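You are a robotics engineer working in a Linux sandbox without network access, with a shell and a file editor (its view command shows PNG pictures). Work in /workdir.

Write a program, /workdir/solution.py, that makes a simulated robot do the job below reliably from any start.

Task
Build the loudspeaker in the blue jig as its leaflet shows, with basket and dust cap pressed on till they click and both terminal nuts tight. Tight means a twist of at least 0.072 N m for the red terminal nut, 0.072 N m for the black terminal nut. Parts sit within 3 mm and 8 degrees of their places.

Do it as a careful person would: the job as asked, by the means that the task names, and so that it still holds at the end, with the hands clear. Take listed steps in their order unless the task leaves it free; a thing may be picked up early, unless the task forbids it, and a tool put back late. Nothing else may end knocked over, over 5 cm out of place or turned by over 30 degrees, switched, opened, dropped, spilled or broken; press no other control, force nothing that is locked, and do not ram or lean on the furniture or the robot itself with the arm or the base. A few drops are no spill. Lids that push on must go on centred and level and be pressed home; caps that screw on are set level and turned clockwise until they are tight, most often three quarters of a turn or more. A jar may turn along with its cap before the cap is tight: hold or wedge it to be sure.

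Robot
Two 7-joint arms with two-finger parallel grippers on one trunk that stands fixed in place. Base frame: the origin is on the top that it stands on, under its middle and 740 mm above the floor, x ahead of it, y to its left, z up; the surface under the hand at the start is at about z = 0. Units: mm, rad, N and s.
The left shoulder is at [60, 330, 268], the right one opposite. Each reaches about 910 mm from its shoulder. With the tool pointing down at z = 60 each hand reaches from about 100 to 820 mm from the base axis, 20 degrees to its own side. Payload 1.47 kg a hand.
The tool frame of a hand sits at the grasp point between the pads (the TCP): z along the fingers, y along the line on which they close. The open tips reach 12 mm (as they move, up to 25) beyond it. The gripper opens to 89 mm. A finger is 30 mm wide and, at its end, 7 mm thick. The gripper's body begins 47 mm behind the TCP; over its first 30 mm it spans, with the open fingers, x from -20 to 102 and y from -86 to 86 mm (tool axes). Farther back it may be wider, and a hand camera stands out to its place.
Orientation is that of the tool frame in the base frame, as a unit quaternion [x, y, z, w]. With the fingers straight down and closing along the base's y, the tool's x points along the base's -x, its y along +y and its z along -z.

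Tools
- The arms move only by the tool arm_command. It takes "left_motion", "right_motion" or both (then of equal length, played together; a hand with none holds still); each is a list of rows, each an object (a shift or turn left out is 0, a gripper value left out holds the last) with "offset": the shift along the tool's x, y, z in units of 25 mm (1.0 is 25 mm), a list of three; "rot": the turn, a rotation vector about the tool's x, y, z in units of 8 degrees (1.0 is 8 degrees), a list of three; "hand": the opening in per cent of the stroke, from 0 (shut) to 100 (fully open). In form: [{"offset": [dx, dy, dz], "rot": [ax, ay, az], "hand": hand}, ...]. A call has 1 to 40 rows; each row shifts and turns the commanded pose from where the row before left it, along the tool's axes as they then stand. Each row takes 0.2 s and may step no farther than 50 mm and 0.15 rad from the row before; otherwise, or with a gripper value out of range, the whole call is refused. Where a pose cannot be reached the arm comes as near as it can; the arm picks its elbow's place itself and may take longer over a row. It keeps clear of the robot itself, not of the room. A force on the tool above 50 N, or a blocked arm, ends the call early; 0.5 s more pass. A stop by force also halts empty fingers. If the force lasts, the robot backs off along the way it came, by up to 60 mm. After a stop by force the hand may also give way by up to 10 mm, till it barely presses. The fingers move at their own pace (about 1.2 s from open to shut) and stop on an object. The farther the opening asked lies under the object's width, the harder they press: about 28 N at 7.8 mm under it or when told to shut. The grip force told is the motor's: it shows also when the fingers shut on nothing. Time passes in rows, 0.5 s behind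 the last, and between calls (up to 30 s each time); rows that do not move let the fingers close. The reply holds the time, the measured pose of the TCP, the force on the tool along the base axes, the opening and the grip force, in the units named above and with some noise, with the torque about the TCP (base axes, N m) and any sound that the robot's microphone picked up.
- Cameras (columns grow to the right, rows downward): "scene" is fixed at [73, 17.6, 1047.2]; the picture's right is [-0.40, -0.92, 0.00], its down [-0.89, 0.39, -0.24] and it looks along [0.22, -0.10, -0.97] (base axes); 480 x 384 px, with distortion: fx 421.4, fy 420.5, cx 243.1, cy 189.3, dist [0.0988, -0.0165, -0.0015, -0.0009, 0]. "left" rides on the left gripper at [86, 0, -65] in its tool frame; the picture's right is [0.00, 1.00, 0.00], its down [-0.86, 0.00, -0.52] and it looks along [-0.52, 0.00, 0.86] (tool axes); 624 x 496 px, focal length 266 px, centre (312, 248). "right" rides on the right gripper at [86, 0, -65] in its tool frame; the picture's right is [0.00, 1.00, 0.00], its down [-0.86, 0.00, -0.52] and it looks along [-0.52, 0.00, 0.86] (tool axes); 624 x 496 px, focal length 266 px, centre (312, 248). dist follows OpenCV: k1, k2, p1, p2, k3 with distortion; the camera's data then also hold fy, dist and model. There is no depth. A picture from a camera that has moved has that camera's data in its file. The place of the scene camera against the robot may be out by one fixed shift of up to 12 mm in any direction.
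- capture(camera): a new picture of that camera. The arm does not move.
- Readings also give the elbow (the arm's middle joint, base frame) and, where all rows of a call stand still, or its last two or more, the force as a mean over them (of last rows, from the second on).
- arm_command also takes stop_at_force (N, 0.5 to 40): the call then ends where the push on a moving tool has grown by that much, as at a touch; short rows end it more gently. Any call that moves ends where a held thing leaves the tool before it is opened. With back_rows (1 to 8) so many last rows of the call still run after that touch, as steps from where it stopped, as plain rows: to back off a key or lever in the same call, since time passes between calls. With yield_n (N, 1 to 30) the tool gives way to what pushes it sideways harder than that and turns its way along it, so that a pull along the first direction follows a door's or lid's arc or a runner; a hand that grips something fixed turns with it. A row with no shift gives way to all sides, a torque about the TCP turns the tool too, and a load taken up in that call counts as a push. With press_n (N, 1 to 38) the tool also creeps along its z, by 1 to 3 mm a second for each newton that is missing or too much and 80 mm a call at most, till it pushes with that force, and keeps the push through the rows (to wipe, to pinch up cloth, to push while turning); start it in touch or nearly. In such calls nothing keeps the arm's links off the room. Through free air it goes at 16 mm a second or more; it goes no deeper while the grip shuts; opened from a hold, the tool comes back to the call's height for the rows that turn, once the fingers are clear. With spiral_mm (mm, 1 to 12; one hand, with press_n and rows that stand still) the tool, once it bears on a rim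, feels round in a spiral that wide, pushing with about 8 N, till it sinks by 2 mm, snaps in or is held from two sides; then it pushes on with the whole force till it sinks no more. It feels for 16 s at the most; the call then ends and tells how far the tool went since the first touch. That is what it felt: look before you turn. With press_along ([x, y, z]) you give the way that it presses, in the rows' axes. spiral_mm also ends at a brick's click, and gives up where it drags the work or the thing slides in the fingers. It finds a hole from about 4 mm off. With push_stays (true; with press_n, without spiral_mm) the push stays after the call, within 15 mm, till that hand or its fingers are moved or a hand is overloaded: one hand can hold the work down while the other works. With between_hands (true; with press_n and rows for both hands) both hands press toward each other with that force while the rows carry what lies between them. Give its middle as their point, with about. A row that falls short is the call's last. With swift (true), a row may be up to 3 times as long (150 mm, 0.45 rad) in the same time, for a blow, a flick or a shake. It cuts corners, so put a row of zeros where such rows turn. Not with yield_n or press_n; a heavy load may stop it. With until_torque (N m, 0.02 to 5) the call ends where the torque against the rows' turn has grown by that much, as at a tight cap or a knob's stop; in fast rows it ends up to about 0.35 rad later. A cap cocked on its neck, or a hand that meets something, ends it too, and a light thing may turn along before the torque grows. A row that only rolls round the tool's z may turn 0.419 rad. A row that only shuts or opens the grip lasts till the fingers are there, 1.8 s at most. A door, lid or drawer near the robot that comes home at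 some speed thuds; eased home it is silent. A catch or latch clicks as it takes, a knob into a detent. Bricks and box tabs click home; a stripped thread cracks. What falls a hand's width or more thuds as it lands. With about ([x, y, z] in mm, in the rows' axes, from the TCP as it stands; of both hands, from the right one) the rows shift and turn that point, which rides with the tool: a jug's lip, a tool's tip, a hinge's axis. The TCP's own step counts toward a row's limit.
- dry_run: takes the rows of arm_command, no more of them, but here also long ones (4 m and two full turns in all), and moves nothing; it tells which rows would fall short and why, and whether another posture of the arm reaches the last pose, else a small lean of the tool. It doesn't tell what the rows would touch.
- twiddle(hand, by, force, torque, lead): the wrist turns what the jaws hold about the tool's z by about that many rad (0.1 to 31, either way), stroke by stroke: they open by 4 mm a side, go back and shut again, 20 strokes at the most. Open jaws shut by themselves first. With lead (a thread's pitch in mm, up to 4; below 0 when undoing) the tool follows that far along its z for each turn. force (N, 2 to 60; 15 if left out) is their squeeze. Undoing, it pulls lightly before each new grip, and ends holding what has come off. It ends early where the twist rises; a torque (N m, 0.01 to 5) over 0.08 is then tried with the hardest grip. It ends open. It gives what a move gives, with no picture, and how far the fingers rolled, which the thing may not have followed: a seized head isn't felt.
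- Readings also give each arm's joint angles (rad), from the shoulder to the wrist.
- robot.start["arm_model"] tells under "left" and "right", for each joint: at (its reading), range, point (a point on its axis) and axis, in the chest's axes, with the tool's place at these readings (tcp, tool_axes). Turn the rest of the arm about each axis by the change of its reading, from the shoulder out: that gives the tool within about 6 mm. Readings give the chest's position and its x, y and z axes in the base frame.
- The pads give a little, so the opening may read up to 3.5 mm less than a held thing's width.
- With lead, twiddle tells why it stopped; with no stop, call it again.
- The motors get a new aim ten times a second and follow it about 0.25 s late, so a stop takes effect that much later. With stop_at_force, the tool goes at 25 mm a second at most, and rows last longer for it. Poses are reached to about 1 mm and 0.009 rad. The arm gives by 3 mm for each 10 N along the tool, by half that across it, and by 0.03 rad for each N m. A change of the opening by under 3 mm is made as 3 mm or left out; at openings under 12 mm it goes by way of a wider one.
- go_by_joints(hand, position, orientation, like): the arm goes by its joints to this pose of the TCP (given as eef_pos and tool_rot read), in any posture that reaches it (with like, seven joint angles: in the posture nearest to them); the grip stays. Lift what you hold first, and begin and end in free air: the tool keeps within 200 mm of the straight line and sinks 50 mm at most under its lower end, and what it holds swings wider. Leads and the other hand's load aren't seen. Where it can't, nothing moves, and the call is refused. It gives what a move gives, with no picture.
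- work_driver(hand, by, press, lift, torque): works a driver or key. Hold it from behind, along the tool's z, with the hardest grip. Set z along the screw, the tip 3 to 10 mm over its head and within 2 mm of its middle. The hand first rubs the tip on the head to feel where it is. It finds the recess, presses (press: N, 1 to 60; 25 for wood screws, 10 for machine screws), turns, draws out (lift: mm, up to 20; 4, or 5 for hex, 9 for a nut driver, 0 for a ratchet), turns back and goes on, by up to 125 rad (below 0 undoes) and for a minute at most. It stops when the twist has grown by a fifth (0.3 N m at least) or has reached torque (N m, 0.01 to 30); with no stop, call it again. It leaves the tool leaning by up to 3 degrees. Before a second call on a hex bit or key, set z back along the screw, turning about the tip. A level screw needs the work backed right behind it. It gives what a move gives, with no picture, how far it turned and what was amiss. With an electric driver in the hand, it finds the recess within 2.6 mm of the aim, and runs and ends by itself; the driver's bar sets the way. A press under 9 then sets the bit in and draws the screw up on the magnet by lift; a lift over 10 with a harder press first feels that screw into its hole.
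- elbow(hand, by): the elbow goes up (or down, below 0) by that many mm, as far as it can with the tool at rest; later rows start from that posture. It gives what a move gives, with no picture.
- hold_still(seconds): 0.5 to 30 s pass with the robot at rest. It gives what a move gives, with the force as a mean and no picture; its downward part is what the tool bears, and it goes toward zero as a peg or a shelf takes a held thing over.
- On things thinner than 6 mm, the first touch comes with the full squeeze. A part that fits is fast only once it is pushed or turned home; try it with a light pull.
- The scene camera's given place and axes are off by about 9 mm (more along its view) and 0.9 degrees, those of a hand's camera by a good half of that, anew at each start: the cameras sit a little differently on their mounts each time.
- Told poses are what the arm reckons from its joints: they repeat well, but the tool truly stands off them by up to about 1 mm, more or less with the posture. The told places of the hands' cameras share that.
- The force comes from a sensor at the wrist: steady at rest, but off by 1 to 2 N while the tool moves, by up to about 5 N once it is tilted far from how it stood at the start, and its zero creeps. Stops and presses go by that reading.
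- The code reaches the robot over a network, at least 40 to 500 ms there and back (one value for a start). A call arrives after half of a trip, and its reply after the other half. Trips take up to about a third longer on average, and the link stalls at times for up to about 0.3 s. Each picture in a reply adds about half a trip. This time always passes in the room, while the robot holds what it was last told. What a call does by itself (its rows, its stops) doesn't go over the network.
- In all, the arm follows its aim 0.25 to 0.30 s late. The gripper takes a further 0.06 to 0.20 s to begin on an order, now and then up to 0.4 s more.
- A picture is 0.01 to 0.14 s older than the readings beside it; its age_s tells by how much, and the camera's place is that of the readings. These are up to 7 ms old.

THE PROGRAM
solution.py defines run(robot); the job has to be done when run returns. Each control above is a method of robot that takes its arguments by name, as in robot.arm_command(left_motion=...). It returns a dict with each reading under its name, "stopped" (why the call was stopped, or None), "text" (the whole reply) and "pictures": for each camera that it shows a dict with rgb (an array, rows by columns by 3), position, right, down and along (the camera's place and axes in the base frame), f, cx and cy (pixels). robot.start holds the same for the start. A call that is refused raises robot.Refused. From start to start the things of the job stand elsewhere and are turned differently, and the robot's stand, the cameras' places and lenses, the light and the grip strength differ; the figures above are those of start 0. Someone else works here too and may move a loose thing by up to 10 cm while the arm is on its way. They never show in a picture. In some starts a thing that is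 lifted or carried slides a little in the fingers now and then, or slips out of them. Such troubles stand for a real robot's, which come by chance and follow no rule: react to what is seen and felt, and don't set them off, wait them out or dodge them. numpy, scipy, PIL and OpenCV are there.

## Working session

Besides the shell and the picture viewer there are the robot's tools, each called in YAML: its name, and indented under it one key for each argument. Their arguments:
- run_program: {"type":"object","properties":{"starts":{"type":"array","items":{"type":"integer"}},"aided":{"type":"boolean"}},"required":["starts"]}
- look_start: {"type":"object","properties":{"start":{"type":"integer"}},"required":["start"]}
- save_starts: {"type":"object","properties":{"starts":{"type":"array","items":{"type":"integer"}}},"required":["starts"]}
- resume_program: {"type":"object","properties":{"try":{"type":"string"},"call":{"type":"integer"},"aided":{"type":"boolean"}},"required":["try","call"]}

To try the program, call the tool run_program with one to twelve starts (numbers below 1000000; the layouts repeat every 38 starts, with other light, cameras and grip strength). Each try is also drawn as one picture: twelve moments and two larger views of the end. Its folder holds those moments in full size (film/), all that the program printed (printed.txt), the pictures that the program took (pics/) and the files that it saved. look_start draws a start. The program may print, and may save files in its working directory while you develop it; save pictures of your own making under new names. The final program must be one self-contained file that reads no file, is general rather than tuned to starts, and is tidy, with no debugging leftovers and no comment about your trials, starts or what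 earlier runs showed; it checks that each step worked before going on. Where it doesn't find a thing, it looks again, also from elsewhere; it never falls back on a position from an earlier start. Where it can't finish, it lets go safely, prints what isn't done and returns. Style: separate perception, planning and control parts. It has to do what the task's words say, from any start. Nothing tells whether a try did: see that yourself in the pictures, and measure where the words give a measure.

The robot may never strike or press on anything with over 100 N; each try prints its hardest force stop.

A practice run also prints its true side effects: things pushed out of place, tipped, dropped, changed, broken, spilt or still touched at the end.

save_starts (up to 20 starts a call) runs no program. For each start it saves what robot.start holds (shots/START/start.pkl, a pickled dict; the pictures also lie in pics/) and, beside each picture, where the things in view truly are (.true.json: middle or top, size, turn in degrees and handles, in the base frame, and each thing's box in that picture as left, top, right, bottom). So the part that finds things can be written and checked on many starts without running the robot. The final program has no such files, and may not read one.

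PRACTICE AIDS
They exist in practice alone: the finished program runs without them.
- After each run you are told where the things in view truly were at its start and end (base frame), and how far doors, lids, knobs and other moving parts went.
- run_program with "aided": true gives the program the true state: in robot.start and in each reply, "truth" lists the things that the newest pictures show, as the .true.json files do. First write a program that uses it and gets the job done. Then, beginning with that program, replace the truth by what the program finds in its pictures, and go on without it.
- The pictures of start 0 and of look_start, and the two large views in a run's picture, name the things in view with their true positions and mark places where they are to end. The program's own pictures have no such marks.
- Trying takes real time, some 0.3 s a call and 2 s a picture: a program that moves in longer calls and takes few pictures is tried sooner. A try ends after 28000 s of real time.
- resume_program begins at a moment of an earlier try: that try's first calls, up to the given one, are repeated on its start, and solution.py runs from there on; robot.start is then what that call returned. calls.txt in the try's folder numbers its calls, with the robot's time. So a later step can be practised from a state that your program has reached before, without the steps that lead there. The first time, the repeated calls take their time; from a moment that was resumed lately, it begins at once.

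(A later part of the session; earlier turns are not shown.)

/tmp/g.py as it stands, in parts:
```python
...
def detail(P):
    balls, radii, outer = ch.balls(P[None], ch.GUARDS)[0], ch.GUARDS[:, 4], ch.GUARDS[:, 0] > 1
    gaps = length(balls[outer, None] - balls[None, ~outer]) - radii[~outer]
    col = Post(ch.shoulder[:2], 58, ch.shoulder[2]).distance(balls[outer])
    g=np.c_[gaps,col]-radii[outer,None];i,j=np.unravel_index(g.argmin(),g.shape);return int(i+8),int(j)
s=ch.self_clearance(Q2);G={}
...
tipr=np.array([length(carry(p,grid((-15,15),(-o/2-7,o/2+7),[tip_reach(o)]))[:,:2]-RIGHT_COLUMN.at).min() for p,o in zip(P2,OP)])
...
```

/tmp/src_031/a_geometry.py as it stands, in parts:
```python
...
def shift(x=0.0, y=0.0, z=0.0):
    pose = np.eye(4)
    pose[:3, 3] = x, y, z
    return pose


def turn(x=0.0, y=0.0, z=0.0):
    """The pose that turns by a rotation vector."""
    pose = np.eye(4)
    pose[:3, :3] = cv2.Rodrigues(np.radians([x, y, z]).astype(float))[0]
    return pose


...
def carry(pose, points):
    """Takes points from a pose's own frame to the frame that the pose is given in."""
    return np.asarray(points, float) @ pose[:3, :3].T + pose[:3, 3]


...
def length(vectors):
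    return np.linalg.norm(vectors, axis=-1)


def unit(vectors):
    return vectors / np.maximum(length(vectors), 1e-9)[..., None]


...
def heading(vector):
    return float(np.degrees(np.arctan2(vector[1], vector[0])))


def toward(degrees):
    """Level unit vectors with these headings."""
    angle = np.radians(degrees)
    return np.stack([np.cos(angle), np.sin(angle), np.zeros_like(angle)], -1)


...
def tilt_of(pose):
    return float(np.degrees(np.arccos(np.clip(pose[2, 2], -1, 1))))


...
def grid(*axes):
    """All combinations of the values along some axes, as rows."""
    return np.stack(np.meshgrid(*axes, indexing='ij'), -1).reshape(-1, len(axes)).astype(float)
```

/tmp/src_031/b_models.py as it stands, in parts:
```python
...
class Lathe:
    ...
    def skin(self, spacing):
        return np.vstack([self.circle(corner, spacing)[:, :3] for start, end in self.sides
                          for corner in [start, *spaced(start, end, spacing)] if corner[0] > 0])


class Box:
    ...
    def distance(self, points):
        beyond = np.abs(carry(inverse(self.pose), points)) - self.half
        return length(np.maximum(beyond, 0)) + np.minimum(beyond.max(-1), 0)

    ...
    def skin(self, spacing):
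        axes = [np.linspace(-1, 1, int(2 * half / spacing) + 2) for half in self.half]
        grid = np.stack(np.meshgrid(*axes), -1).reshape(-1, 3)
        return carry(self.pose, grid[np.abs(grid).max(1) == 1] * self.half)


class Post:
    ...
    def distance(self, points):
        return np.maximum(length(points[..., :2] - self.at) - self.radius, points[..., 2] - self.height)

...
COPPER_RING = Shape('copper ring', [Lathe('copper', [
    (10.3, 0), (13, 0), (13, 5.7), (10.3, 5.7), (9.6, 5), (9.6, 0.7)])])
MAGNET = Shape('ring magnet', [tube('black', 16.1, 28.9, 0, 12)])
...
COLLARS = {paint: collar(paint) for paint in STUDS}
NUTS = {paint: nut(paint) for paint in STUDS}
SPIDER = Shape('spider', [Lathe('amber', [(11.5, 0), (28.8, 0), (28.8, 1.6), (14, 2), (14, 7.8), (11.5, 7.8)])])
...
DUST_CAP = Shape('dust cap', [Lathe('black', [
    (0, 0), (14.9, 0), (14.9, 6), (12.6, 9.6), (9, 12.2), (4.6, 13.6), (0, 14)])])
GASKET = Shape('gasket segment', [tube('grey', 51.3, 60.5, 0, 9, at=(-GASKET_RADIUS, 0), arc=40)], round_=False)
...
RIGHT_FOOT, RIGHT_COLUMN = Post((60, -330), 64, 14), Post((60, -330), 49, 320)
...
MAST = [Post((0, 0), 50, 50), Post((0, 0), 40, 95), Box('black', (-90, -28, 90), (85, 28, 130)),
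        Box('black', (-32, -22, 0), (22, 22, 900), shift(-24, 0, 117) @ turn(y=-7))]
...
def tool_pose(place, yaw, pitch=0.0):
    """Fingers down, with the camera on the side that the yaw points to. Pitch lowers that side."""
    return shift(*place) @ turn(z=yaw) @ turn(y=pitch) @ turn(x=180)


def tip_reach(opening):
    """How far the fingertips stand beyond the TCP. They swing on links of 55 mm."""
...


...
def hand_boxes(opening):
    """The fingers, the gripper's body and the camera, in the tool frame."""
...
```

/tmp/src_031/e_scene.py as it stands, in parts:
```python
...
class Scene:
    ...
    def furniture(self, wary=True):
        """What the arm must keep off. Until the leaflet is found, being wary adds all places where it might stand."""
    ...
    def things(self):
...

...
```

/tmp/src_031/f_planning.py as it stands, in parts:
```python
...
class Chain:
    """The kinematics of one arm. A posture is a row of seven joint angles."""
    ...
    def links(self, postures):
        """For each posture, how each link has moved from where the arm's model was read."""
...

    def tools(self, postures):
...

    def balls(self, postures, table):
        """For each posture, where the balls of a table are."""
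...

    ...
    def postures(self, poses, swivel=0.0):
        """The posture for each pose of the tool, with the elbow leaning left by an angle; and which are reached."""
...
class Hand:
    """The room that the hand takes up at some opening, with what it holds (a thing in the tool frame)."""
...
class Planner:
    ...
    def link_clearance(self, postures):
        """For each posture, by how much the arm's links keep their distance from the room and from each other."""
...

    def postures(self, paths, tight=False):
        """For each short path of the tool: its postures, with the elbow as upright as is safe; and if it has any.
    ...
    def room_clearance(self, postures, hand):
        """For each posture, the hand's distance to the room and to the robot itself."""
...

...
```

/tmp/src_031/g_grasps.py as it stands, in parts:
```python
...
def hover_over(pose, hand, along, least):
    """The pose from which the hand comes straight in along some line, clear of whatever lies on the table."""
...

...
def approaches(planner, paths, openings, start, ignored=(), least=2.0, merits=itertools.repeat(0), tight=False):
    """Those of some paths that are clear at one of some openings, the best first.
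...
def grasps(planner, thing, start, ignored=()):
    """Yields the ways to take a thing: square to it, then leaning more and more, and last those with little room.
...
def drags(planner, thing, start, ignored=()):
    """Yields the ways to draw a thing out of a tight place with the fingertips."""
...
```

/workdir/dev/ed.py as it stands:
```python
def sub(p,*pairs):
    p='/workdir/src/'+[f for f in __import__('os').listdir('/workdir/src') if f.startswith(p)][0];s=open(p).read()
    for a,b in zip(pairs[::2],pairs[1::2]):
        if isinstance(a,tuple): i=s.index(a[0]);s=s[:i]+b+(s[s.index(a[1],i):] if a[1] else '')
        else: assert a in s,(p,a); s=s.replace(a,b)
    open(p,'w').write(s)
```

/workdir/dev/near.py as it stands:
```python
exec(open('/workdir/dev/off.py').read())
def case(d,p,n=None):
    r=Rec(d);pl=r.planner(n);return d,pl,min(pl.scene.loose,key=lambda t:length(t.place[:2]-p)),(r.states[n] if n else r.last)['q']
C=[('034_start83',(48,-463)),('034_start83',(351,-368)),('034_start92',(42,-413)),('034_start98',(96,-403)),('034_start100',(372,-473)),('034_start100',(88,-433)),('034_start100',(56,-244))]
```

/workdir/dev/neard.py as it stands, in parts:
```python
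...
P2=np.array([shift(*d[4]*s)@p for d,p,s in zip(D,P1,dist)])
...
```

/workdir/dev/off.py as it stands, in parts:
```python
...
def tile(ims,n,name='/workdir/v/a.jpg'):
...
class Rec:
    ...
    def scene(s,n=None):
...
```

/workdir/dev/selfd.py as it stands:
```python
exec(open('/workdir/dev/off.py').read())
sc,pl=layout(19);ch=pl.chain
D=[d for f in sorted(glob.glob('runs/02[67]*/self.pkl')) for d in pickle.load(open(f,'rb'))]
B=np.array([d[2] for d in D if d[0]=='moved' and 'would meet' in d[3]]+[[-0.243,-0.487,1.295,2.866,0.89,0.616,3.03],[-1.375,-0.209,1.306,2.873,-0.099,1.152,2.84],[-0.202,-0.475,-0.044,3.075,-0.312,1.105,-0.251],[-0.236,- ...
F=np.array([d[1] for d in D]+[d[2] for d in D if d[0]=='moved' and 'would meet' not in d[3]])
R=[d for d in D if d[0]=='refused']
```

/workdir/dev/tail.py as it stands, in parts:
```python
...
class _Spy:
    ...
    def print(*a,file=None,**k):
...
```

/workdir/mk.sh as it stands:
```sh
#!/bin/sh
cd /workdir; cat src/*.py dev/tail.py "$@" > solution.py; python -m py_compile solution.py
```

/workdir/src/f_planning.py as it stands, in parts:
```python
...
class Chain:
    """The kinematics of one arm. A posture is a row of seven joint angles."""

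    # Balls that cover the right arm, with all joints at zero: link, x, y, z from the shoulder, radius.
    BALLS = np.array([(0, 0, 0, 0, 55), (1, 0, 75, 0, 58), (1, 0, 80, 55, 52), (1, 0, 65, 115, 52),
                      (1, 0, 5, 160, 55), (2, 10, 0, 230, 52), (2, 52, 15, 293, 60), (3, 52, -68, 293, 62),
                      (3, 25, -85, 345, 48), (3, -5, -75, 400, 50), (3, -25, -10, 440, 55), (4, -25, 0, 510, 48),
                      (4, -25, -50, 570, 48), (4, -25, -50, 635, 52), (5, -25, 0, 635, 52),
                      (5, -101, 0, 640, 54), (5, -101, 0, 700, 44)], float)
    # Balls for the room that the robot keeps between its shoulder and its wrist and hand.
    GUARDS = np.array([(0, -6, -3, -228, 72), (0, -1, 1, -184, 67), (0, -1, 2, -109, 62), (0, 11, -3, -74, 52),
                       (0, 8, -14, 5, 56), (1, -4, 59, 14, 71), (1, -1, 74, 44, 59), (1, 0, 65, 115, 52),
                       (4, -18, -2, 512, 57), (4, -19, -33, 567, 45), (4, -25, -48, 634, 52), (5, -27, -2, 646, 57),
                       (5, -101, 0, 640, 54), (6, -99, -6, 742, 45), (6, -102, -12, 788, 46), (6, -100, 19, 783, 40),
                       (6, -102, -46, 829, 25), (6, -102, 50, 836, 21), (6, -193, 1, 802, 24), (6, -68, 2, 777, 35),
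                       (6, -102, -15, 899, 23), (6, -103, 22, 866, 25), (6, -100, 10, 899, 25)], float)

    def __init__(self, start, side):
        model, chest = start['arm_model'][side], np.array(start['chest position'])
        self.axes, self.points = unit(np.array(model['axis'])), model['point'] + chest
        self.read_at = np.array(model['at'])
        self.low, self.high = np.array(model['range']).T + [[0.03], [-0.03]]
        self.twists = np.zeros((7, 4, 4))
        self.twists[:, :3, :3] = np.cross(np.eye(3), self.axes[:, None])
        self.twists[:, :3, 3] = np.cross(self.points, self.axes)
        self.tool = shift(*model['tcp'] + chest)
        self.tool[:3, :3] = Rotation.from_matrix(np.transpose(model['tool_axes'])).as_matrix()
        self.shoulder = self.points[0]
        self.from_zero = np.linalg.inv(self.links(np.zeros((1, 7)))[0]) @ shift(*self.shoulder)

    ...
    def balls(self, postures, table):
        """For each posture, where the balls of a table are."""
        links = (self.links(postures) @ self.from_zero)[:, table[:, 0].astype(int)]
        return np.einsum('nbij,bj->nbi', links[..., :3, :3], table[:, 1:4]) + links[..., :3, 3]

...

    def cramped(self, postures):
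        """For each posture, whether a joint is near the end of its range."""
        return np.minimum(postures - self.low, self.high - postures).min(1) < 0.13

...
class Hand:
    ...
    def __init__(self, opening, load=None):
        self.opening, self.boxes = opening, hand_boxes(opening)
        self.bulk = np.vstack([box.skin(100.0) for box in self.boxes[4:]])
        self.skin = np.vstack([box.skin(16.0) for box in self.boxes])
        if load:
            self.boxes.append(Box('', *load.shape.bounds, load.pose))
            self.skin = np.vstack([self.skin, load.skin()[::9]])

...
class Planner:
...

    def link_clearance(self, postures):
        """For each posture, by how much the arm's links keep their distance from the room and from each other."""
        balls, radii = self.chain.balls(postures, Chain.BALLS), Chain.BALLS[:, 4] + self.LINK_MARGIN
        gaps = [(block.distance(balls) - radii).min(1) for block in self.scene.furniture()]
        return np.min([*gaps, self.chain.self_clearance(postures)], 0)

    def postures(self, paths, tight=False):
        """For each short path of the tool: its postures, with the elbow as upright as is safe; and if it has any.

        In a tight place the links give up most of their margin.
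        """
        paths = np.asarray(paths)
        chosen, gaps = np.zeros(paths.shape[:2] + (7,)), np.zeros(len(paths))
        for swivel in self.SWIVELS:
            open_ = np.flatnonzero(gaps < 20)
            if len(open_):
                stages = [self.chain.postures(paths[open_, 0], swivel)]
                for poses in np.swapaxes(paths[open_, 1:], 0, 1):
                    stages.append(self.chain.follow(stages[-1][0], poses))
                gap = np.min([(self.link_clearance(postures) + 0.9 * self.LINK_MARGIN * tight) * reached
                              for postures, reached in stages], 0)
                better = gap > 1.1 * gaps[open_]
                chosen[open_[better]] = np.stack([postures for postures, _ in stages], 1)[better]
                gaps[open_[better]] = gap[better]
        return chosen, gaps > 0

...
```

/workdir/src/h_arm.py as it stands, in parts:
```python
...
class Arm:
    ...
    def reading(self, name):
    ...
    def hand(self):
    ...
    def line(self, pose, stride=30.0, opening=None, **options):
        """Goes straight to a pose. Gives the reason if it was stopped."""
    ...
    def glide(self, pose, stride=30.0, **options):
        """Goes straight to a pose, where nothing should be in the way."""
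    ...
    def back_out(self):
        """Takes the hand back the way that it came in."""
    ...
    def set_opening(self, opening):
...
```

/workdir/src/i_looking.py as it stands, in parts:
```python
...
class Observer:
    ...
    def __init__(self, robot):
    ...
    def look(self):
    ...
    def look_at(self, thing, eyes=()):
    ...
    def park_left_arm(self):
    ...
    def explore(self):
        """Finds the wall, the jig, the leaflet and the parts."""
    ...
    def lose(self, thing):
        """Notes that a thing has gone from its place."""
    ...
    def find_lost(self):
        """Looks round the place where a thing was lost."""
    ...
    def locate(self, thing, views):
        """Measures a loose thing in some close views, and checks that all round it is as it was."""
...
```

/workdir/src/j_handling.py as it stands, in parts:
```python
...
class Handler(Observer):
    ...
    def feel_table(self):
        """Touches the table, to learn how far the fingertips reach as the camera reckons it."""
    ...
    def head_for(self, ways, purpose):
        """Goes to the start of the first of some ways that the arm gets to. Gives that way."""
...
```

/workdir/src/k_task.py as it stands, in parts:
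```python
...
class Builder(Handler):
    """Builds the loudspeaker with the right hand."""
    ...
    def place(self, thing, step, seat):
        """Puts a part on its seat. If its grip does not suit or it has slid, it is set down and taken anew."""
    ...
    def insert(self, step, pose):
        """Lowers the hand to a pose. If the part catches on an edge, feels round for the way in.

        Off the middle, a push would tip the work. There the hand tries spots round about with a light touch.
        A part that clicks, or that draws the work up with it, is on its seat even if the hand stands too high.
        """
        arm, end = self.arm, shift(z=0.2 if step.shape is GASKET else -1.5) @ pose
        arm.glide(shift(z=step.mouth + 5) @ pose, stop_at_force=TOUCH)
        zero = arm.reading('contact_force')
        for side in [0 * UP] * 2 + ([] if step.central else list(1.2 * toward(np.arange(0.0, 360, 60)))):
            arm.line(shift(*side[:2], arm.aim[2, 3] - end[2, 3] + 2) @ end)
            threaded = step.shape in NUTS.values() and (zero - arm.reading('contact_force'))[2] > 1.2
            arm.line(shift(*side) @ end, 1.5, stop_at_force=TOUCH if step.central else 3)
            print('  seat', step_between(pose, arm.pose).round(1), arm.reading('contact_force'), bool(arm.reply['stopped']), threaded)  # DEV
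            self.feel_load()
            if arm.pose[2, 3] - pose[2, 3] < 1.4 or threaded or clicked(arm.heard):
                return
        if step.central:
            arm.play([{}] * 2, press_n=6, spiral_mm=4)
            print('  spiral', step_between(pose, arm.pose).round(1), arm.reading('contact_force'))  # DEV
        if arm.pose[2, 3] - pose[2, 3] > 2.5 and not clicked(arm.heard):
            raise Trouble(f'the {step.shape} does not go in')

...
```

```bash
cd /workdir && sed -i "s#'/workdir/runs/035_start19/near.pkl'#sorted(glob.glob('/workdir/runs/*/near.pkl'))[-1]#; s/dist=25+2\*.*$/dist=110-short/" dev/neard.py && sed -i 's/first>2/first>1/g; s/;print(Counter(short.*$//; /TX if .body. in t/d' /tmp/g.py && cat >> /tmp/g.py <<'E'
sel=np.flatnonzero(ok&body&(first==2));sel=sel[np.argsort(tipr[sel])][:420:14]
for i in sel:
    p=P2[i];tip=carry(p,(0,0,tip_reach(OP[i])));out=unit(np.r_[tip[:2]-RIGHT_COLUMN.at,0])
    print(round(tipr[i]),'op',round(OP[i]),'tip r,z',round(length(tip[:2]-RIGHT_COLUMN.at)),round(tip[2]),'side',round(heading(out)),'inward in tool',-out@p[:3,:3],'down',-p[2,:3],detail(Q2[i]),s[i].round(),min(RIGHT_FOOT.distance(carry(p,Hand(OP[i]).skin)).min(),99).round(),RIGHT_COLUMN.distance(carry(p,Hand(OP[i]).skin)).min().round())
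E
python3 /tmp/g.py
```

```text
[("right hand would fall short: (: the arm would meet the robot's body; short by  mm and  rad; no clear posture r", 637), ('right hand would fall short: (: joint  at its end ( is at the shoulder); short by  mm and  rad; no clear postu', 63), ('right hand would fall short: (: joint ,  at its end ( is at the shoulder); short by  mm and  rad; no clear pos', 2)]
(17, 1) 50 [-10.  -5.  -0.   2.  10.] 0 
(18, 2) 82 [-9. -2.  2.  6. 10.] 0 
(20, 0) 160 [-21.  -7.  -1.   6.  22.] 0 
(22, 0) 198 [-27. -10.  -5.   3.  12.] 0 
[54. 61. 63. 64. 64. 65. 65. 66. 66. 68. 68. 69. 69. 70. 70. 71. 71. 71. 72. 72. 73. 73. 73. 74. 74.]
54 op 0 tip r,z 65 7 side -116 inward in tool [ 0.54 -0.59  0.61] down [-0.01  0.72  0.7 ] (22, 0) -25.0 -6.0 4.0
62 op 0 tip r,z 71 16 side -100 inward in tool [ 0.31 -0.64  0.7 ] down [-0.84  0.16  0.51] (22, 0) -16.0 3.0 13.0
64 op 34 tip r,z 87 40 side -90 inward in tool [0.37 0.74 0.56] down [ 0.15 -0.64  0.75] (20, 0) -7.0 31.0 14.0
65 op 16 tip r,z 83 15 side -111 inward in tool [-0.72  0.48  0.51] down [ 0.17 -0.59  0.79] (20, 0) -9.0 9.0 16.0
66 op 34 tip r,z 88 41 side -95 inward in tool [0.3  0.75 0.59] down [ 0.15 -0.64  0.75] (20, 0) -6.0 33.0 16.0
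67 op 25 tip r,z 88 15 side -74 inward in tool [0.66 0.58 0.48] down [-0.53 -0.1   0.84] (20, 0) -4.0 10.0 10.0
69 op 25 tip r,z 89 15 side 71 inward in tool [-0.4   0.75  0.52] down [ 0.53 -0.27  0.8 ] (20, 0) -4.0 12.0 19.0
69 op 0 tip r,z 84 10 side 48 inward in tool [-0.85  0.25  0.46] down [ 0.42 -0.21  0.88] (20, 0) -2.0 5.0 20.0
70 op 0 tip r,z 75 11 side -69 inward in tool [-0.03 -0.86  0.5 ] down [-0.37  0.48  0.8 ] (22, 0) -18.0 4.0 7.0
71 op 25 tip r,z 89 15 side -53 inward in tool [ 0.75 -0.38  0.54] down [-0.42  0.35  0.84] (22, 0) 0.0 12.0 21.0
72 op 25 tip r,z 92 15 side 59 inward in tool [-0.55  0.61  0.57] down [ 0.53 -0.27  0.8 ] (20, 0) 1.0 13.0 22.0
73 op 0 tip r,z 82 9 side 89 inward in tool [-0.31 -0.81  0.49] down [-0.17  0.56  0.81] (22, 0) -11.0 8.0 12.0
73 op 0 tip r,z 87 12 side 41 inward in tool [-0.89  0.12  0.45] down [ 0.42 -0.21  0.88] (20, 0) 2.0 9.0 24.0
74 op 0 tip r,z 87 12 side -38 inward in tool [ 0.74 -0.27  0.62] down [-0.56  0.26  0.79] (22, 0) 0.0 9.0 18.0
75 op 16 tip r,z 89 15 side 43 inward in tool [ 0.44 -0.57  0.69] down [-0.19  0.7   0.69] (22, 0) -1.0 15.0 25.0
75 op 16 tip r,z 94 11 side -76 inward in tool [0.66 0.61 0.43] down [-0.51 -0.06  0.86] (18, 2) -0.0 11.0 11.0
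76 op 25 tip r,z 92 29 side -114 inward in tool [-0.96  0.19  0.22] down [0.29 0.5  0.82] (22, 0) 5.0 11.0 25.0
77 op 34 tip r,z 100 28 side -57 inward in tool [0.33 0.78 0.54] down [-0.43 -0.38  0.82] (20, 0) 4.0 23.0 27.0
77 op 16 tip r,z 92 14 side -92 inward in tool [ 0.13 -0.89  0.44] down [-0.43  0.35  0.83] (22, 0) -2.0 12.0 16.0
78 op 25 tip r,z 100 15 side 54 inward in tool [0.7  0.61 0.36] down [-0.6   0.23  0.77] (18, 2) -7.0 14.0 6.0
79 op 25 tip r,z 99 40 side -42 inward in tool [ 0.64 -0.54  0.55] down [-0.42  0.35  0.84] (22, 0) 8.0 30.0 29.0
79 op 16 tip r,z 95 40 side 39 inward in tool [ 0.51 -0.54  0.67] down [-0.19  0.7   0.69] (22, 0) 4.0 29.0 30.0
80 op 34 tip r,z 90 11 side 20 inward in tool [-0.88  0.01  0.48] down [ 0.48 -0.07  0.88] (22, 0) 5.0 14.0 29.0
80 op 34 tip r,z 101 36 side -30 inward in tool [ 0.68 -0.5   0.53] down [-0.61  0.01  0.79] (18, 2) 10.0 28.0 23.0
81 op 25 tip r,z 103 23 side -35 inward in tool [-0.32 -0.91  0.27] down [-0.49  0.4   0.77] (17, 1) -1.0 17.0 13.0
82 op 34 tip r,z 106 17 side 19 inward in tool [0.42 0.74 0.52] down [-0.45 -0.33  0.83] (20, 0) 11.0 18.0 33.0
83 op 0 tip r,z 93 8 side -115 inward in tool [-0.3  -0.83  0.46] down [-0.16  0.52  0.84] (17, 1) -2.0 18.0 19.0
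84 op 25 tip r,z 97 33 side 10 inward in tool [0.8  0.12 0.59] down [-0.56 -0.23  0.8 ] (18, 2) 8.0 25.0 19.0
85 op 16 tip r,z 105 21 side 99 inward in tool [-0.57 -0.74  0.36] down [ 0.71 -0.23  0.66] (9, 6) 10.0 21.0 36.0
86 op 16 tip r,z 101 24 side 11 inward in tool [-0.76  0.25  0.6 ] down [ 0.47 -0.44  0.77] (20, 0) 13.0 23.0 36.0
```

```bash
cd /workdir && cat > /tmp/g.py <<'E'
exec(open('/workdir/dev/neard.py').read())
from scipy.optimize import least_squares
sel=np.flatnonzero(ok&body&(first==2)&(dist>3))
P=P2[sel];op=OP[sel];print(len(sel))
# sphere model: base balls fixed to the table, finger balls ride with the tips
base=np.array([(20,20,25,45),(20,-20,25,45),(-20,20,25,45),(-20,-20,25,45),(0,0,80,60),(0,0,130,60)],float)
fing=np.array([(0,4,-10,14),(0,8,-28,15),(0,14,-48,16),(0,30,-70,20)],float)
rest=np.array([(0,22,-75,40),(0,-22,-75,40),(90,0,-80,24),(-35,0,-100,28)],float)
x0=np.r_[base.ravel(),fing.ravel(),rest.ravel()]
reach=tip_reach(op)
def gaps(x):
    X=x.reshape(-1,4);b,f,r=X[:6],X[6:10],X[10:]
    loc=f[None,:,:3]+np.c_[0*op,op/2,reach][:,None]
    loc=np.concatenate([loc,loc*[-1,-1,1],np.broadcast_to(r[:,:3],(len(op),4,3))],1);rad=np.r_[f[:,3],f[:,3],r[:,3]]
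    w=np.einsum('nij,nbj->nbi',P[:,:3,:3],loc)+P[:,None,:3,3]-[60,-330,0]
    return length(w[:,:,None]-b[:,:3])-rad[:,None]-b[:,3]
best=None;rng=np.random.default_rng(0)
for t in range(8):
    s=least_squares(lambda x:np.r_[gaps(x).min((1,2)),(x-x0)/12],x0+rng.normal(0,6,len(x0))*(t>0),loss='soft_l1',max_nfev=60)
    if best is None or s.cost<best.cost: best=s
print(best.x.reshape(-1,4).round());g=gaps(best.x);print(np.percentile(g.min((1,2)),[0,5,25,50,75,95,100]))
print(Counter(tuple(int(v) for v in np.unravel_index(x.argmin(),x.shape)) for x in g).most_common(30))
# skin model
SK=[carry(p,np.vstack([b.skin(6.) for b in hand_boxes(o)]))-[60,-330,0] for p,o in zip(P,op)]
SK=np.array([k[np.argsort(length(k[:,:2])+.1*k[:,2])[:500]] for k in SK]);r=length(SK[...,:2]);a=np.arctan2(SK[...,1],SK[...,0]);z=SK[...,2]
f=lambda x:(r-x[0]-x[1]*np.minimum(z,110)/100-x[2]*np.cos(a)-x[3]*np.sin(a)-x[4]*np.cos(2*a)).min(1)
s=least_squares(f,[70,-10,0,0,0],loss='soft_l1');print(s.x,np.percentile(f(s.x),[0,5,25,50,75,95,100]))
E
time python3 /tmp/g.py
```

```text
512
[[  20.    7.   68.   58.]
 [  17.   -0.   61.   64.]
 [ -43.   24.   21.   40.]
 [ -33.  -20.   55.   41.]
 [ -21.    1.   65.   65.]
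 [  12.   -3.  152.   52.]
 [  -0.   -0.  -15.   24.]
 [  -8.   15.  -44.   19.]
 [   0.   13.  -50.   16.]
 [   1.   47.  -64.   12.]
 [  -1.   21.  -75.   38.]
 [   0.  -22.  -77.   37.]
 [  86.   -1.  -89.   35.]
 [ -33.   -0. -100.   26.]]
[-5.09 -3.87 -1.25 -0.03  1.32  3.37 13.81]
[((0, 1), 132), ((10, 5), 90), ((4, 1), 90), ((0, 3), 35), ((7, 4), 34), ((7, 1), 21), ((7, 0), 16), ((4, 4), 15), ((4, 3), 14), ((1, 1), 11), ((5, 1), 11), ((0, 4), 9), ((3, 1), 7), ((3, 4), 6), ((10, 0), 4), ((4, 2), 4), ((5, 4), 2), ((3, 0), 2), ((10, 1), 2), ((0, 2), 2), ((1, 3), 2), ((4, 0), 1), ((1, 0), 1), ((0, 0), 1)]
[ 77.94 -12.19  -1.41  -0.56   8.05] [-16.92  -6.66  -2.6    0.06   2.84   6.61  18.08]
real	0m50.905s
user	1m29.572s
sys	0m0.223s
```

```bash
cd /workdir && cat > dev/selffit3.py <<'E'
exec(open('/workdir/dev/neard.py').read())
from scipy.optimize import least_squares
sel=np.flatnonzero(ok&body&(first==2)&(dist>3));B2,O2=Q2[sel],OP[sel]
exec(open('/workdir/dev/selfd.py').read())
def mast(Q):
    b=ch.balls(Q,ch.BALLS);sk=np.array([carry(t,Hand(24).skin) for t in ch.tools(Q)])
    return np.minimum(np.min([(m.distance(b)-ch.BALLS[:,4]).min(1) for m in MAST],0)-10,np.min([m.distance(sk).min(1) for m in MAST],0)-4)
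B=np.vstack([B,[[-1.262,-0.548,0.44,3.056,0.168,1.108,-0.272]]])
m=mast(B);near=ch.tools(B)[:,1,3]>-170;B=B[~near&(m>-12)];nb=len(B)
O=np.r_[np.full(nb,24.),O2];B=np.vstack([B,B2])
G=np.array([(0, -1, 2, -109, 62), (0, 11, -3, -74, 52),
   (0, 8, -14, 5, 56), (1, -4, 59, 14, 71), (1, -1, 74, 44, 59), (1, 0, 65, 115, 52),
   (4, -18, -2, 512, 57), (4, -19, -33, 567, 45), (4, -25, -48, 634, 52), (5, -27, -2, 646, 57),
   (5, -101, 0, 640, 54), (6, -99, -6, 742, 45), (6, -102, -12, 788, 46), (6, -100, 19, 783, 40),(6, -193, 1, 802, 24), (6, -68, 2, 777, 35)],float)
base=np.array([(17,0,-207,64),(-21,0,-203,65)],float);fing=np.array([(0,0,-15,24),(0,14,-47,18),(0,36,-64,20)],float)
L=G[:,0].astype(int);X0=np.vstack([base,G[:,1:],fing]);n=len(G);ni=2+(L<2).sum()
def prep(Q,o): return (ch.links(Q)@ch.from_zero)[:,L],ch.tools(Q),np.c_[0*o,o/2,tip_reach(o)][:,None]
def gaps(x,d):
    Fr,T,tip=d;X=x.reshape(-1,4);c=np.einsum('nbij,bj->nbi',Fr[...,:3,:3],X[2:2+n,:3])+Fr[...,:3,3]
    loc=X[2+n:,:3]+tip;loc=np.concatenate([loc,loc*[-1,-1,1]],1);f=np.einsum('nij,nbj->nbi',T[:,:3,:3],loc)+T[:,None,:3,3]
    c=np.concatenate([np.broadcast_to(X[:2,:3]+ch.shoulder,(len(c),2,3)),c,f],1);r=np.r_[X[:,3],X[2+n:,3]]
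    return length(c[:,ni:,None]-c[:,None,:ni])-r[ni:,None]-r[:ni]
dB,dF=prep(B,O),prep(F,np.full(len(F),24.))
sig=np.ones(X0.shape)*[10,10,10,6];sig[:2,1]=.1;sig[-3:,0]=.1;sig=sig.ravel();x0=X0.ravel()
res=lambda x:np.r_[gaps(x,dB).min((1,2))/2,np.minimum(gaps(x,dF).min((1,2)),0)/2,(x-x0)/sig]
s=least_squares(res,x0,loss='soft_l1',max_nfev=25);x=s.x.round();print(np.c_[np.r_[-1,-1,L,7,7,7],x.reshape(-1,4)].astype(int).tolist())
g=gaps(x,dB).min((1,2));pc=[0,5,25,50,75,95,100];print(np.percentile(g[:nb],pc),np.percentile(g[nb:],pc),g[nb-5:nb],np.percentile(gaps(x,dF).min((1,2)),[0,1,5]))
E
time python3 dev/selffit3.py; grep -n "self_clearance" src/*.py | cut -c1-170
```

```text
[[-1, 17, 0, -203, 65], [-1, -26, 0, -203, 64], [0, 2, 5, -129, 63], [0, 13, -3, -75, 51], [0, 10, -14, 4, 55], [1, -3, 49, 9, 67], [1, -2, 75, 30, 63], [1, 1, 64, 116, 54], [4, -19, -3, 509, 60], [4, -25, -34, 570, 41], [4, -24, -47, 634, 52], [5, -28, 1, 651, 54], [5, -101, 0, 640, 54], [6, -99, -7, 748, 45], [6, -102, -9, 790, 49], [6, -102, 19, 786, 40], [6, -193, 0, 800, 24], [6, -68, 1, 781, 33], [7, 0, 0, -14, 25], [7, 0, 14, -47, 18], [7, 0, 38, -71, 21]]
[-11.79  -3.87  -1.75  -0.35   1.     3.77  13.22] [-12.91  -5.3   -2.09  -0.29   1.29   3.9    9.7 ] [ 2.76 -3.97 -3.31 -3.81  1.71] [-5.87 -1.46  0.64]
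src/f_planning.py:55:    def self_clearance(self, postures):
src/f_planning.py:131:        return np.min([*gaps, self.chain.self_clearance(postures)], 0)
src/f_planning.py:159:        return np.min([self.chain.self_clearance(postures).clip(0), *(gap.min(1) for gap in gaps)], 0)
real	0m24.591s
user	0m26.332s
sys	0m0.135s
```

```bash
cd /workdir && cat > /tmp/e.py <<'E'
exec(open('/workdir/dev/ed.py').read())
sub('f_',('    # Balls for the room that the robot keeps','    def __init__(self, start, side)'),'''    # Balls for the room that the robot keeps between its foot (link -1) or shoulder and its wrist or hand.
    GUARDS = np.array([(-1, 17, 0, -203, 65), (-1, -26, 0, -203, 64), (0, 2, 5, -129, 63), (0, 13, -3, -75, 51),
                       (0, 10, -14, 4, 55), (1, -3, 49, 9, 67), (1, -2, 75, 30, 63), (1, 1, 64, 116, 54),
                       (4, -19, -3, 509, 60), (4, -25, -34, 570, 41), (4, -24, -47, 634, 52), (5, -28, 1, 651, 54),
                       (5, -101, 0, 640, 54), (6, -99, -7, 748, 45), (6, -102, -9, 790, 49), (6, -102, 19, 786, 40),
                       (6, -193, 0, 800, 24), (6, -68, 1, 781, 33)], float)

''',('        """For each posture, where the balls of a table are."""','    def cramped'),'''        """For each posture, where the balls of a table are. Those of link 7 are given in the tool frame."""
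        links, foot = self.links(postures), np.tile(shift(*self.shoulder), (len(postures), 1, 1, 1))
        links = np.hstack([links @ self.from_zero, links[:, 6:] @ self.tool, foot])[:, table[:, 0].astype(int)]
        return np.einsum('nbij,bj->nbi', links[..., :3, :3], table[:, 1:4]) + links[..., :3, 3]

    def self_clearance(self, postures, fingers=()):
        """For each posture, how much nearer to itself the arm would go, with some balls for its fingers."""
        table = np.vstack([self.GUARDS, *fingers])
        balls, radii, outer = self.balls(postures, table), table[:, 4], table[:, 0] > 1
        gaps = length(balls[:, outer, None] - balls[:, None, ~outer]) - radii[~outer]
        return (gaps.min(2) - radii[outer]).min(1)

''','''        self.skin = np.vstack([box.skin(16.0) for box in self.boxes])
''','''        self.skin = np.vstack([box.skin(16.0) for box in self.boxes])
        self.guards = [(7, 0, side * (opening / 2 + out), tip_reach(opening) - back, radius)
                       for out, back, radius in ((0, 14, 25), (14, 47, 18), (38, 71, 21)) for side in (1, -1)]
''',('    def link_clearance','    def postures(self, paths'),'''    def link_clearance(self, postures, margin=LINK_MARGIN):
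        """For each posture, by how much the arm's links keep their distance from the room and from each other."""
        balls, radii = self.chain.balls(postures, Chain.BALLS), Chain.BALLS[:, 4] + margin
        gaps = [(block.distance(balls) - radii).min(1) for block in self.scene.furniture()]
        return np.min([*gaps, self.chain.self_clearance(postures)], 0)

''','''gap = np.min([(self.link_clearance(postures) + 0.9 * self.LINK_MARGIN * tight) * reached''','''gap = np.min([self.link_clearance(postures, 1.0 if tight else self.LINK_MARGIN) * reached''',
'self.chain.self_clearance(postures).clip(0), *','self.chain.self_clearance(postures, hand.guards), *')
E
python3 /tmp/e.py; cat > /tmp/n.py <<'E'
exec(open('/workdir/dev/near.py').read())
for c in [C[i] for i in (0,2,3,5,6)]:
    d,pl,t,q=case(*c);print(d,t.shape,t.place.round(),round(tilt_of(t.pose)),'wall',round(pl.scene.wall))
    def info(w):
        P=pl.postures([w.path],True)[0][0];return (pl.chain.self_clearance(P,Hand(w.opening).guards).min().round(1),pl.link_clearance(P).min().round(1),pl.room_clearance(P,Hand(w.opening)).min().round(1))
    G=list(grasps(pl,t,q));S={}
    for g in G: S.setdefault((g.lean,g.width),[]).append(info(g))
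    for k,v in S.items(): print('  ',k,len(v),np.array(v[0]),np.array(max(v,key=min)))
    D=list(itertools.islice(drags(pl,t,q),40))
    if D: print('   drags',len(D),np.array(info(D[0])),np.array(max(map(info,D),key=min)))
E
time python3 /tmp/n.py
```

```text
034_start83 gasket segment [  52. -458.   -0.] 0 wall -544
   (29, 10.5) 6 [9.  1.9 9. ] [6.8 2.5 6.8]
   (38, 10.5) 4 [15.6 -5.7  9. ] [12.9 -5.1  9.5]
   drags 12 [ 9.5 17.6  9.5] [ 9.5 17.6  9.5]
034_start92 gasket segment [  43. -418.   -0.] 0 wall -592
034_start98 black nut [  97. -403.    0.] 0 wall -592
034_start100 gasket segment [  87. -428.    0.] 0 wall -489
034_start100 gasket segment [  56. -251.    0.] 0 wall -489
   (34, 10.5) 2 [ 6.1 20.2  6.1] [ 9.3 21.6  9.3]
   (34, 77.8) 2 [ 9.9 18.1  9.9] [ 9.9 18.1  9.9]
   (42, 10.5) 4 [ 7.2 11.8  7. ] [ 7.2 11.8  7. ]
   (50, 10.5) 2 [ 8.5 19.2  8.5] [12.8 18.1 12.8]
   (29, 10.5) 3 [ 6.2 11.   6.2] [10.  11.5 10. ]
   (38, 10.5) 2 [ 7.4 24.5  7.4] [ 7.4 24.5  7.4]
   (38, 77.8) 2 [ 7.8 27.   5.9] [ 7.8 27.   5.9]
   (46, 10.5) 4 [7.3 3.2 7.3] [7.3 3.2 7.3]
   (56, 10.5) 2 [10.6 15.1 10.6] [10.6 15.1 10.6]
   drags 25 [5.1 1.8 1.8] [6.8 6.9 6.8]
real	2m5.463s
user	2m5.187s
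sys	0m0.271s
```

```bash
cd /workdir && grep -n "^POLE_PLATE" -A42 src/b_*.py | cut -c1-170 | cut -d- -f2- | head -50; cat > dev/x6.py <<'E'


def experiment(robot):
    b=Builder(robot);b.park_left_arm();b.explore();b.feel_table();arm=b.arm;pl=b.planner;sc=b.scene
    arm.set_opening(0);hand=Hand(0)
    G=[t for t in sc.loose if t.shape is GASKET]
    jobs=[(t,s) for sh,ss in ((NUTS['red'],(90,0)),(NUTS['black'],(45,)),(COLLARS['black'],(90,)),(DUST_CAP,(90,)),(COPPER_RING,(90,)),(MAGNET,(90,)),(SPIDER,(90,))) for t in sc.loose if t.shape is sh for s in ss]+[(G[0],90),(G[1],45),(G[2],0)]
    for t,spin in jobs:
      try:
        v=b.look_at(t);b.locate(t,v+b.look_at(t,[x.eye for x in v]))
        sk=t.skin();top=sk[sk[:,2]>t.highest-.6];paths=[]
        for az in range(0,360,30):
          for sp in (spin,-spin):
            p=turn(z=az)@turn(y=35)@tool_pose((0,0,0),sp)
            tips=carry(p,grid((-15,15),(-7,7),[tip_reach(0)]));edge=tips[tips[:,2]<tips[:,2].min()+.5].mean(0)
            c=top[length((top-t.middle+3*toward(float(az)))[:,:2]).argmin()]
            p=shift(*c-edge)@p;h=hover_over(p,hand,-p[:3,2],40);pull=40*toward(float(az))
            if min([cKDTree(o.skin()[:,:2]).query((sk+pull)[::5,:2])[0].min() for o in sc.things() if o is not t])>10: paths.append((h,p,shift(*pull)@p,shift(*pull)@h))
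        way=b.head_for(approaches(pl,paths,[0],arm.posture,[t]),'x');pull=(way.path[2]-way.pose)[:3,3]
        arm.look();arm.glide(shift(z=4)@way.pose,stop_at_force=5);zero=arm.reading('contact_force')
        st=arm.line(shift(z=-4)@way.pose,0.5,stop_at_force=3);f0=arm.reading('contact_force')-zero;d0=(arm.pose-way.pose)[:3,3]
        arm.line(shift(z=-0.8)@arm.aim);f1=arm.reading('contact_force')-zero
        arm.line(shift(*pull)@arm.aim,4,stop_at_force=12);f2=arm.reading('contact_force')-zero
        arm.line(shift(z=4)@arm.aim);arm.glide(way.path[3]);before=t.middle;sh=t.shape;b.lose(t);b.find_lost();arm.set_opening(0)
        n=min([o for o in sc.loose if o.shape is sh],key=lambda o:length(o.middle-before));t.pose=n.pose;sc.loose[sc.loose.index(n)]=t
        print(sh,spin,bool(st),d0.round(1),f0.round(1),f1.round(1),f2.round(1),'pull',pull.round(),'moved',(n.middle-before).round(),round(tilt_of(n.pose)))
      except Exception as e: print('fail',t.shape,repr(e));arm.back_out()
E
./mk.sh dev/x6.py
```

```text
171:POLE_PLATE = Shape('pole plate', [Lathe('steel', [
    (0, 0), (28, 0), (28, 5), (15.5, 5), (15.5, 6.7), (14.3, 8), (9, 8), (9, 21), (8, 22), (0, 22)])])
COPPER_RING = Shape('copper ring', [Lathe('copper', [
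    (10.3, 0), (13, 0), (13, 5.7), (10.3, 5.7), (9.6, 5), (9.6, 0.7)])])
MAGNET = Shape('ring magnet', [tube('black', 16.1, 28.9, 0, 12)])
TOP_PLATE = Shape('top plate', [Lathe('brass', [
    (11.8, 0), (15, 0), (15, 2), (27, 2), (27, 7), (14.4, 7), (14.4, 11), (12.4, 11), (11.8, 10.4)])])
BASKET = Shape('basket', [
    Lathe('steel', [(15, 0), (32.5, 0), (32.5, 14), (31, 14), (29.6, 12.8), (29.6, 12), (23.3, 12), (23.3, 3),
                    (15, 3)]),
    Lathe('steel', [(48, 36), (64, 36), (64, 43), (62, 43), (61, 42), (61, 40.5), (56.5, 40.5), (56.5, 39),
                    (48.5, 39)]),
    *(Box('steel', (0, -7, -1), (31, 7, 1), turn(z=yaw) @ shift(31.5, 0, 11) @ turn(y=-53))
      for yaw in range(45, 360, 90)),
    Box('wood', (-90, -29.5, 35.5), (-62, 29.5, 38.7)),
    *(pin(2.4, 38.7, 57.3, 1.5, at) for at in STUDS.values())], round_=False)
COLLARS = {paint: collar(paint) for paint in STUDS}
NUTS = {paint: nut(paint) for paint in STUDS}
SPIDER = Shape('spider', [Lathe('amber', [(11.5, 0), (28.8, 0), (28.8, 1.6), (14, 2), (14, 7.8), (11.5, 7.8)])])
CONE = Shape('cone', [
    Lathe('black', [(10.4, 24.5), (44, 44), (56, 44), (56, 45.3), (50.5, 45.3), (48.5, 48), (45.5, 48),
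                    (43, 45.3), (10.4, 26.5)]),
    tube('copper', 9.8, 11, 0, 42.5)])
DUST_CAP = Shape('dust cap', [Lathe('black', [
    (0, 0), (14.9, 0), (14.9, 6), (12.6, 9.6), (9, 12.2), (4.6, 13.6), (0, 14)])])
GASKET = Shape('gasket segment', [tube('grey', 51.3, 60.5, 0, 9, at=(-GASKET_RADIUS, 0), arc=40)], round_=False)
JIG = Shape('jig', [
    Box('blue', (-93.4, -51.4, 0), (45.7, 51.4, 6)), tube('blue', 29.3, 33.7, 6, 9),
    *(pin(4.5, 6, 76, 5, (-77, side * 35.3)) for side in (1, -1))], round_=False)
JIG_REVERSED = flat(-48, 0, 0, 180)
CONE_STAND = Shape('cone stand', [Box('wood', (-35, -35, 0), (35, 35, 8)), tube('wood', 0, 8.5, 8, 24)], round_=False)
LEAFLET = Shape('leaflet', [Box('paper', (0, -210, -2), (326, 210, 0), shift(z=1.5) @ turn(y=-54))], round_=False)


@dataclass(eq=False)
class Thing:
    shape: Shape
    pose: np.ndarray

    @property
    def place(self):
        return self.pose[:3, 3]
```

run_program:
  starts: [57]
  aided: true

```text
start 57: the program ran to its end; ended at 577 s after 324 calls; force stops 0; side effects: none; picture: runs/037_start57/film.png
truly, at the start (base frame, mm): pole plate middle [476.0, -373.0, 11.0], turned 129.0 degrees; copper ring middle [242.0, -184.0, 3.0], turned -52.0 degrees; ring magnet middle [201.0, -287.0, 6.0], turned -158.0 degrees; top plate middle [121.0, -150.0, 6.0], turned -24.0 degrees; red terminal collar middle [479.0, -541.0, 4.0], turned -93.0 degrees; black terminal collar middle [379.0, -642.0, 4.0], turned -137.0 degrees; yellow spider middle [358.0, -581.0, 4.0], turned 6.0 degrees; speaker cone middle [162.0, -557.0, 24.0], turned -118.0 degrees; gasket segment middle [378.0, -704.0, 5.0], turned -14.0 degrees; gasket segment middle [268.0, -720.0, 5.0], turned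 84.0 degrees; gasket segment middle [163.0, -455.0, 5.0], turned 145.0 degrees; gasket segment middle [193.0, -719.0, 5.0], turned 115.0 degrees; speaker basket middle [417.0, -108.0, 29.0], turned 87.0 degrees; red terminal nut middle [361.0, -256.0, 6.0], turned -157.0 degrees; black terminal nut middle [289.0, -273.0, 6.0], turned -113.0 degrees; dust cap middle [379.0, -319.0, 7.0], turned -151.0 degrees
truly, at the end (base frame, mm): pole plate middle [476.0, -373.0, 11.0], turned 129.0 degrees; copper ring middle [225.0, -154.0, 3.0], turned -51.0 degrees; ring magnet middle [222.0, -252.0, 6.0], turned -157.0 degrees; top plate middle [121.0, -150.0, 6.0], turned -24.0 degrees; red terminal collar middle [479.0, -541.0, 4.0], turned -93.0 degrees; black terminal collar middle [398.0, -631.0, 4.0], turned -136.0 degrees; yellow spider middle [333.0, -595.0, 4.0], turned 6.0 degrees; speaker cone middle [162.0, -557.0, 24.0], turned -118.0 degrees; gasket segment middle [396.0, -672.0, 5.0], turned -15.0 degrees; gasket segment middle [298.0, -702.0, 5.0], turned 84.0 degrees; gasket segment middle [193.0, -437.0, 5.0], turned 145.0 degrees; gasket segment middle [193.0, -719.0, 5.0], turned 115.0 degrees; speaker basket middle [417.0, -108.0, 29.0], turned 87.0 degrees; red terminal nut middle [365.0, -236.0, 6.0], turned -157.0 degrees; black terminal nut middle [269.0, -238.0, 6.0], turned -113.0 degrees; dust cap middle [366.0, -296.0, 7.0], turned -151.0 degrees
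red nut 90 True [ 0.2  0.3 -1.7] [-0.3  0.   0.4] [-0.9  0.   3.3] [-1.3  0.4  3.1] pull [40.  0.  0.] moved [39. -0. -0.] 0
red nut 0 True [-0.1  0.3 -0.6] [0.  0.1 0.6] [-1.  -0.4  3.2] [ 0.8 -0.5  2.7] pull [-35.  20.   0.] moved [-35.  20.  -0.] 0
black nut 45 True [ 0.4  0.  -1.8] [-0.1 -0.3  0.4] [-0.7 -1.   3.7] [ 0.4 -1.2  2.9] pull [-20.  35.   0.] moved [-20.  35.  -1.] 0
black collar 90 True [ 0.5  0.2 -1. ] [0.2 0.3 0.5] [-0.3  0.4  2.6] [-0.1  0.1  0.2] pull [35. 20.  0.] moved [20. 11.  0.] 0
dust cap 90 True [ 0.2  0.7 -1.6] [0.1 0.2 0.7] [-0.9 -0.1  3.1] [-0.1 -0.1 -0.4] pull [-20.  35.   0.] moved [-13.  23.  -1.] 0
copper ring 90 True [ 0.4  0.4 -0.9] [ 0.1 -0.3  0.6] [-0.1 -0.7  3.5] [ 1.1 -1.2  4.3] pull [-20.  35.   0.] moved [-17.  30.   0.] 0
ring magnet 90 True [-0.   0.5 -1.4] [-0.1 -0.1  0.2] [-0.6 -0.2  3.9] [ 0.1 -1.   4. ] pull [20. 35.  0.] moved [21. 35. -0.] 0
spider 90 True [-0.1 -0.2 -0.6] [-3.4  0.7  6.8] [-0.6  0.7  2.5] [-0.4  1.   4.3] pull [-35. -20.   0.] moved [-25. -14.   1.] 0
gasket segment 90 True [ 0.6  0.1 -1.1] [ 0.2  0.1 -0.1] [-0.6  0.3  3.7] [-1.5 -1.   4.4] pull [35. 20.  0.] moved [30. 18.  0.] 0
gasket segment 45 True [ 0.1 -0.3 -1.1] [0.  0.1 0.4] [-0.6  0.6  2.7] [-1.6 -0.5  3.4] pull [35. 20.  0.] moved [30. 17.  0.] 0
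gasket segment 0 True [-0.3  0.1  0.4] [ 0.2 -0.3  0.3] [-0.5  0.1  2.3] [-0.6 -1.6  2.5] pull [20. 35.  0.] moved [19. 31.  0.] 0
cpu 49
```

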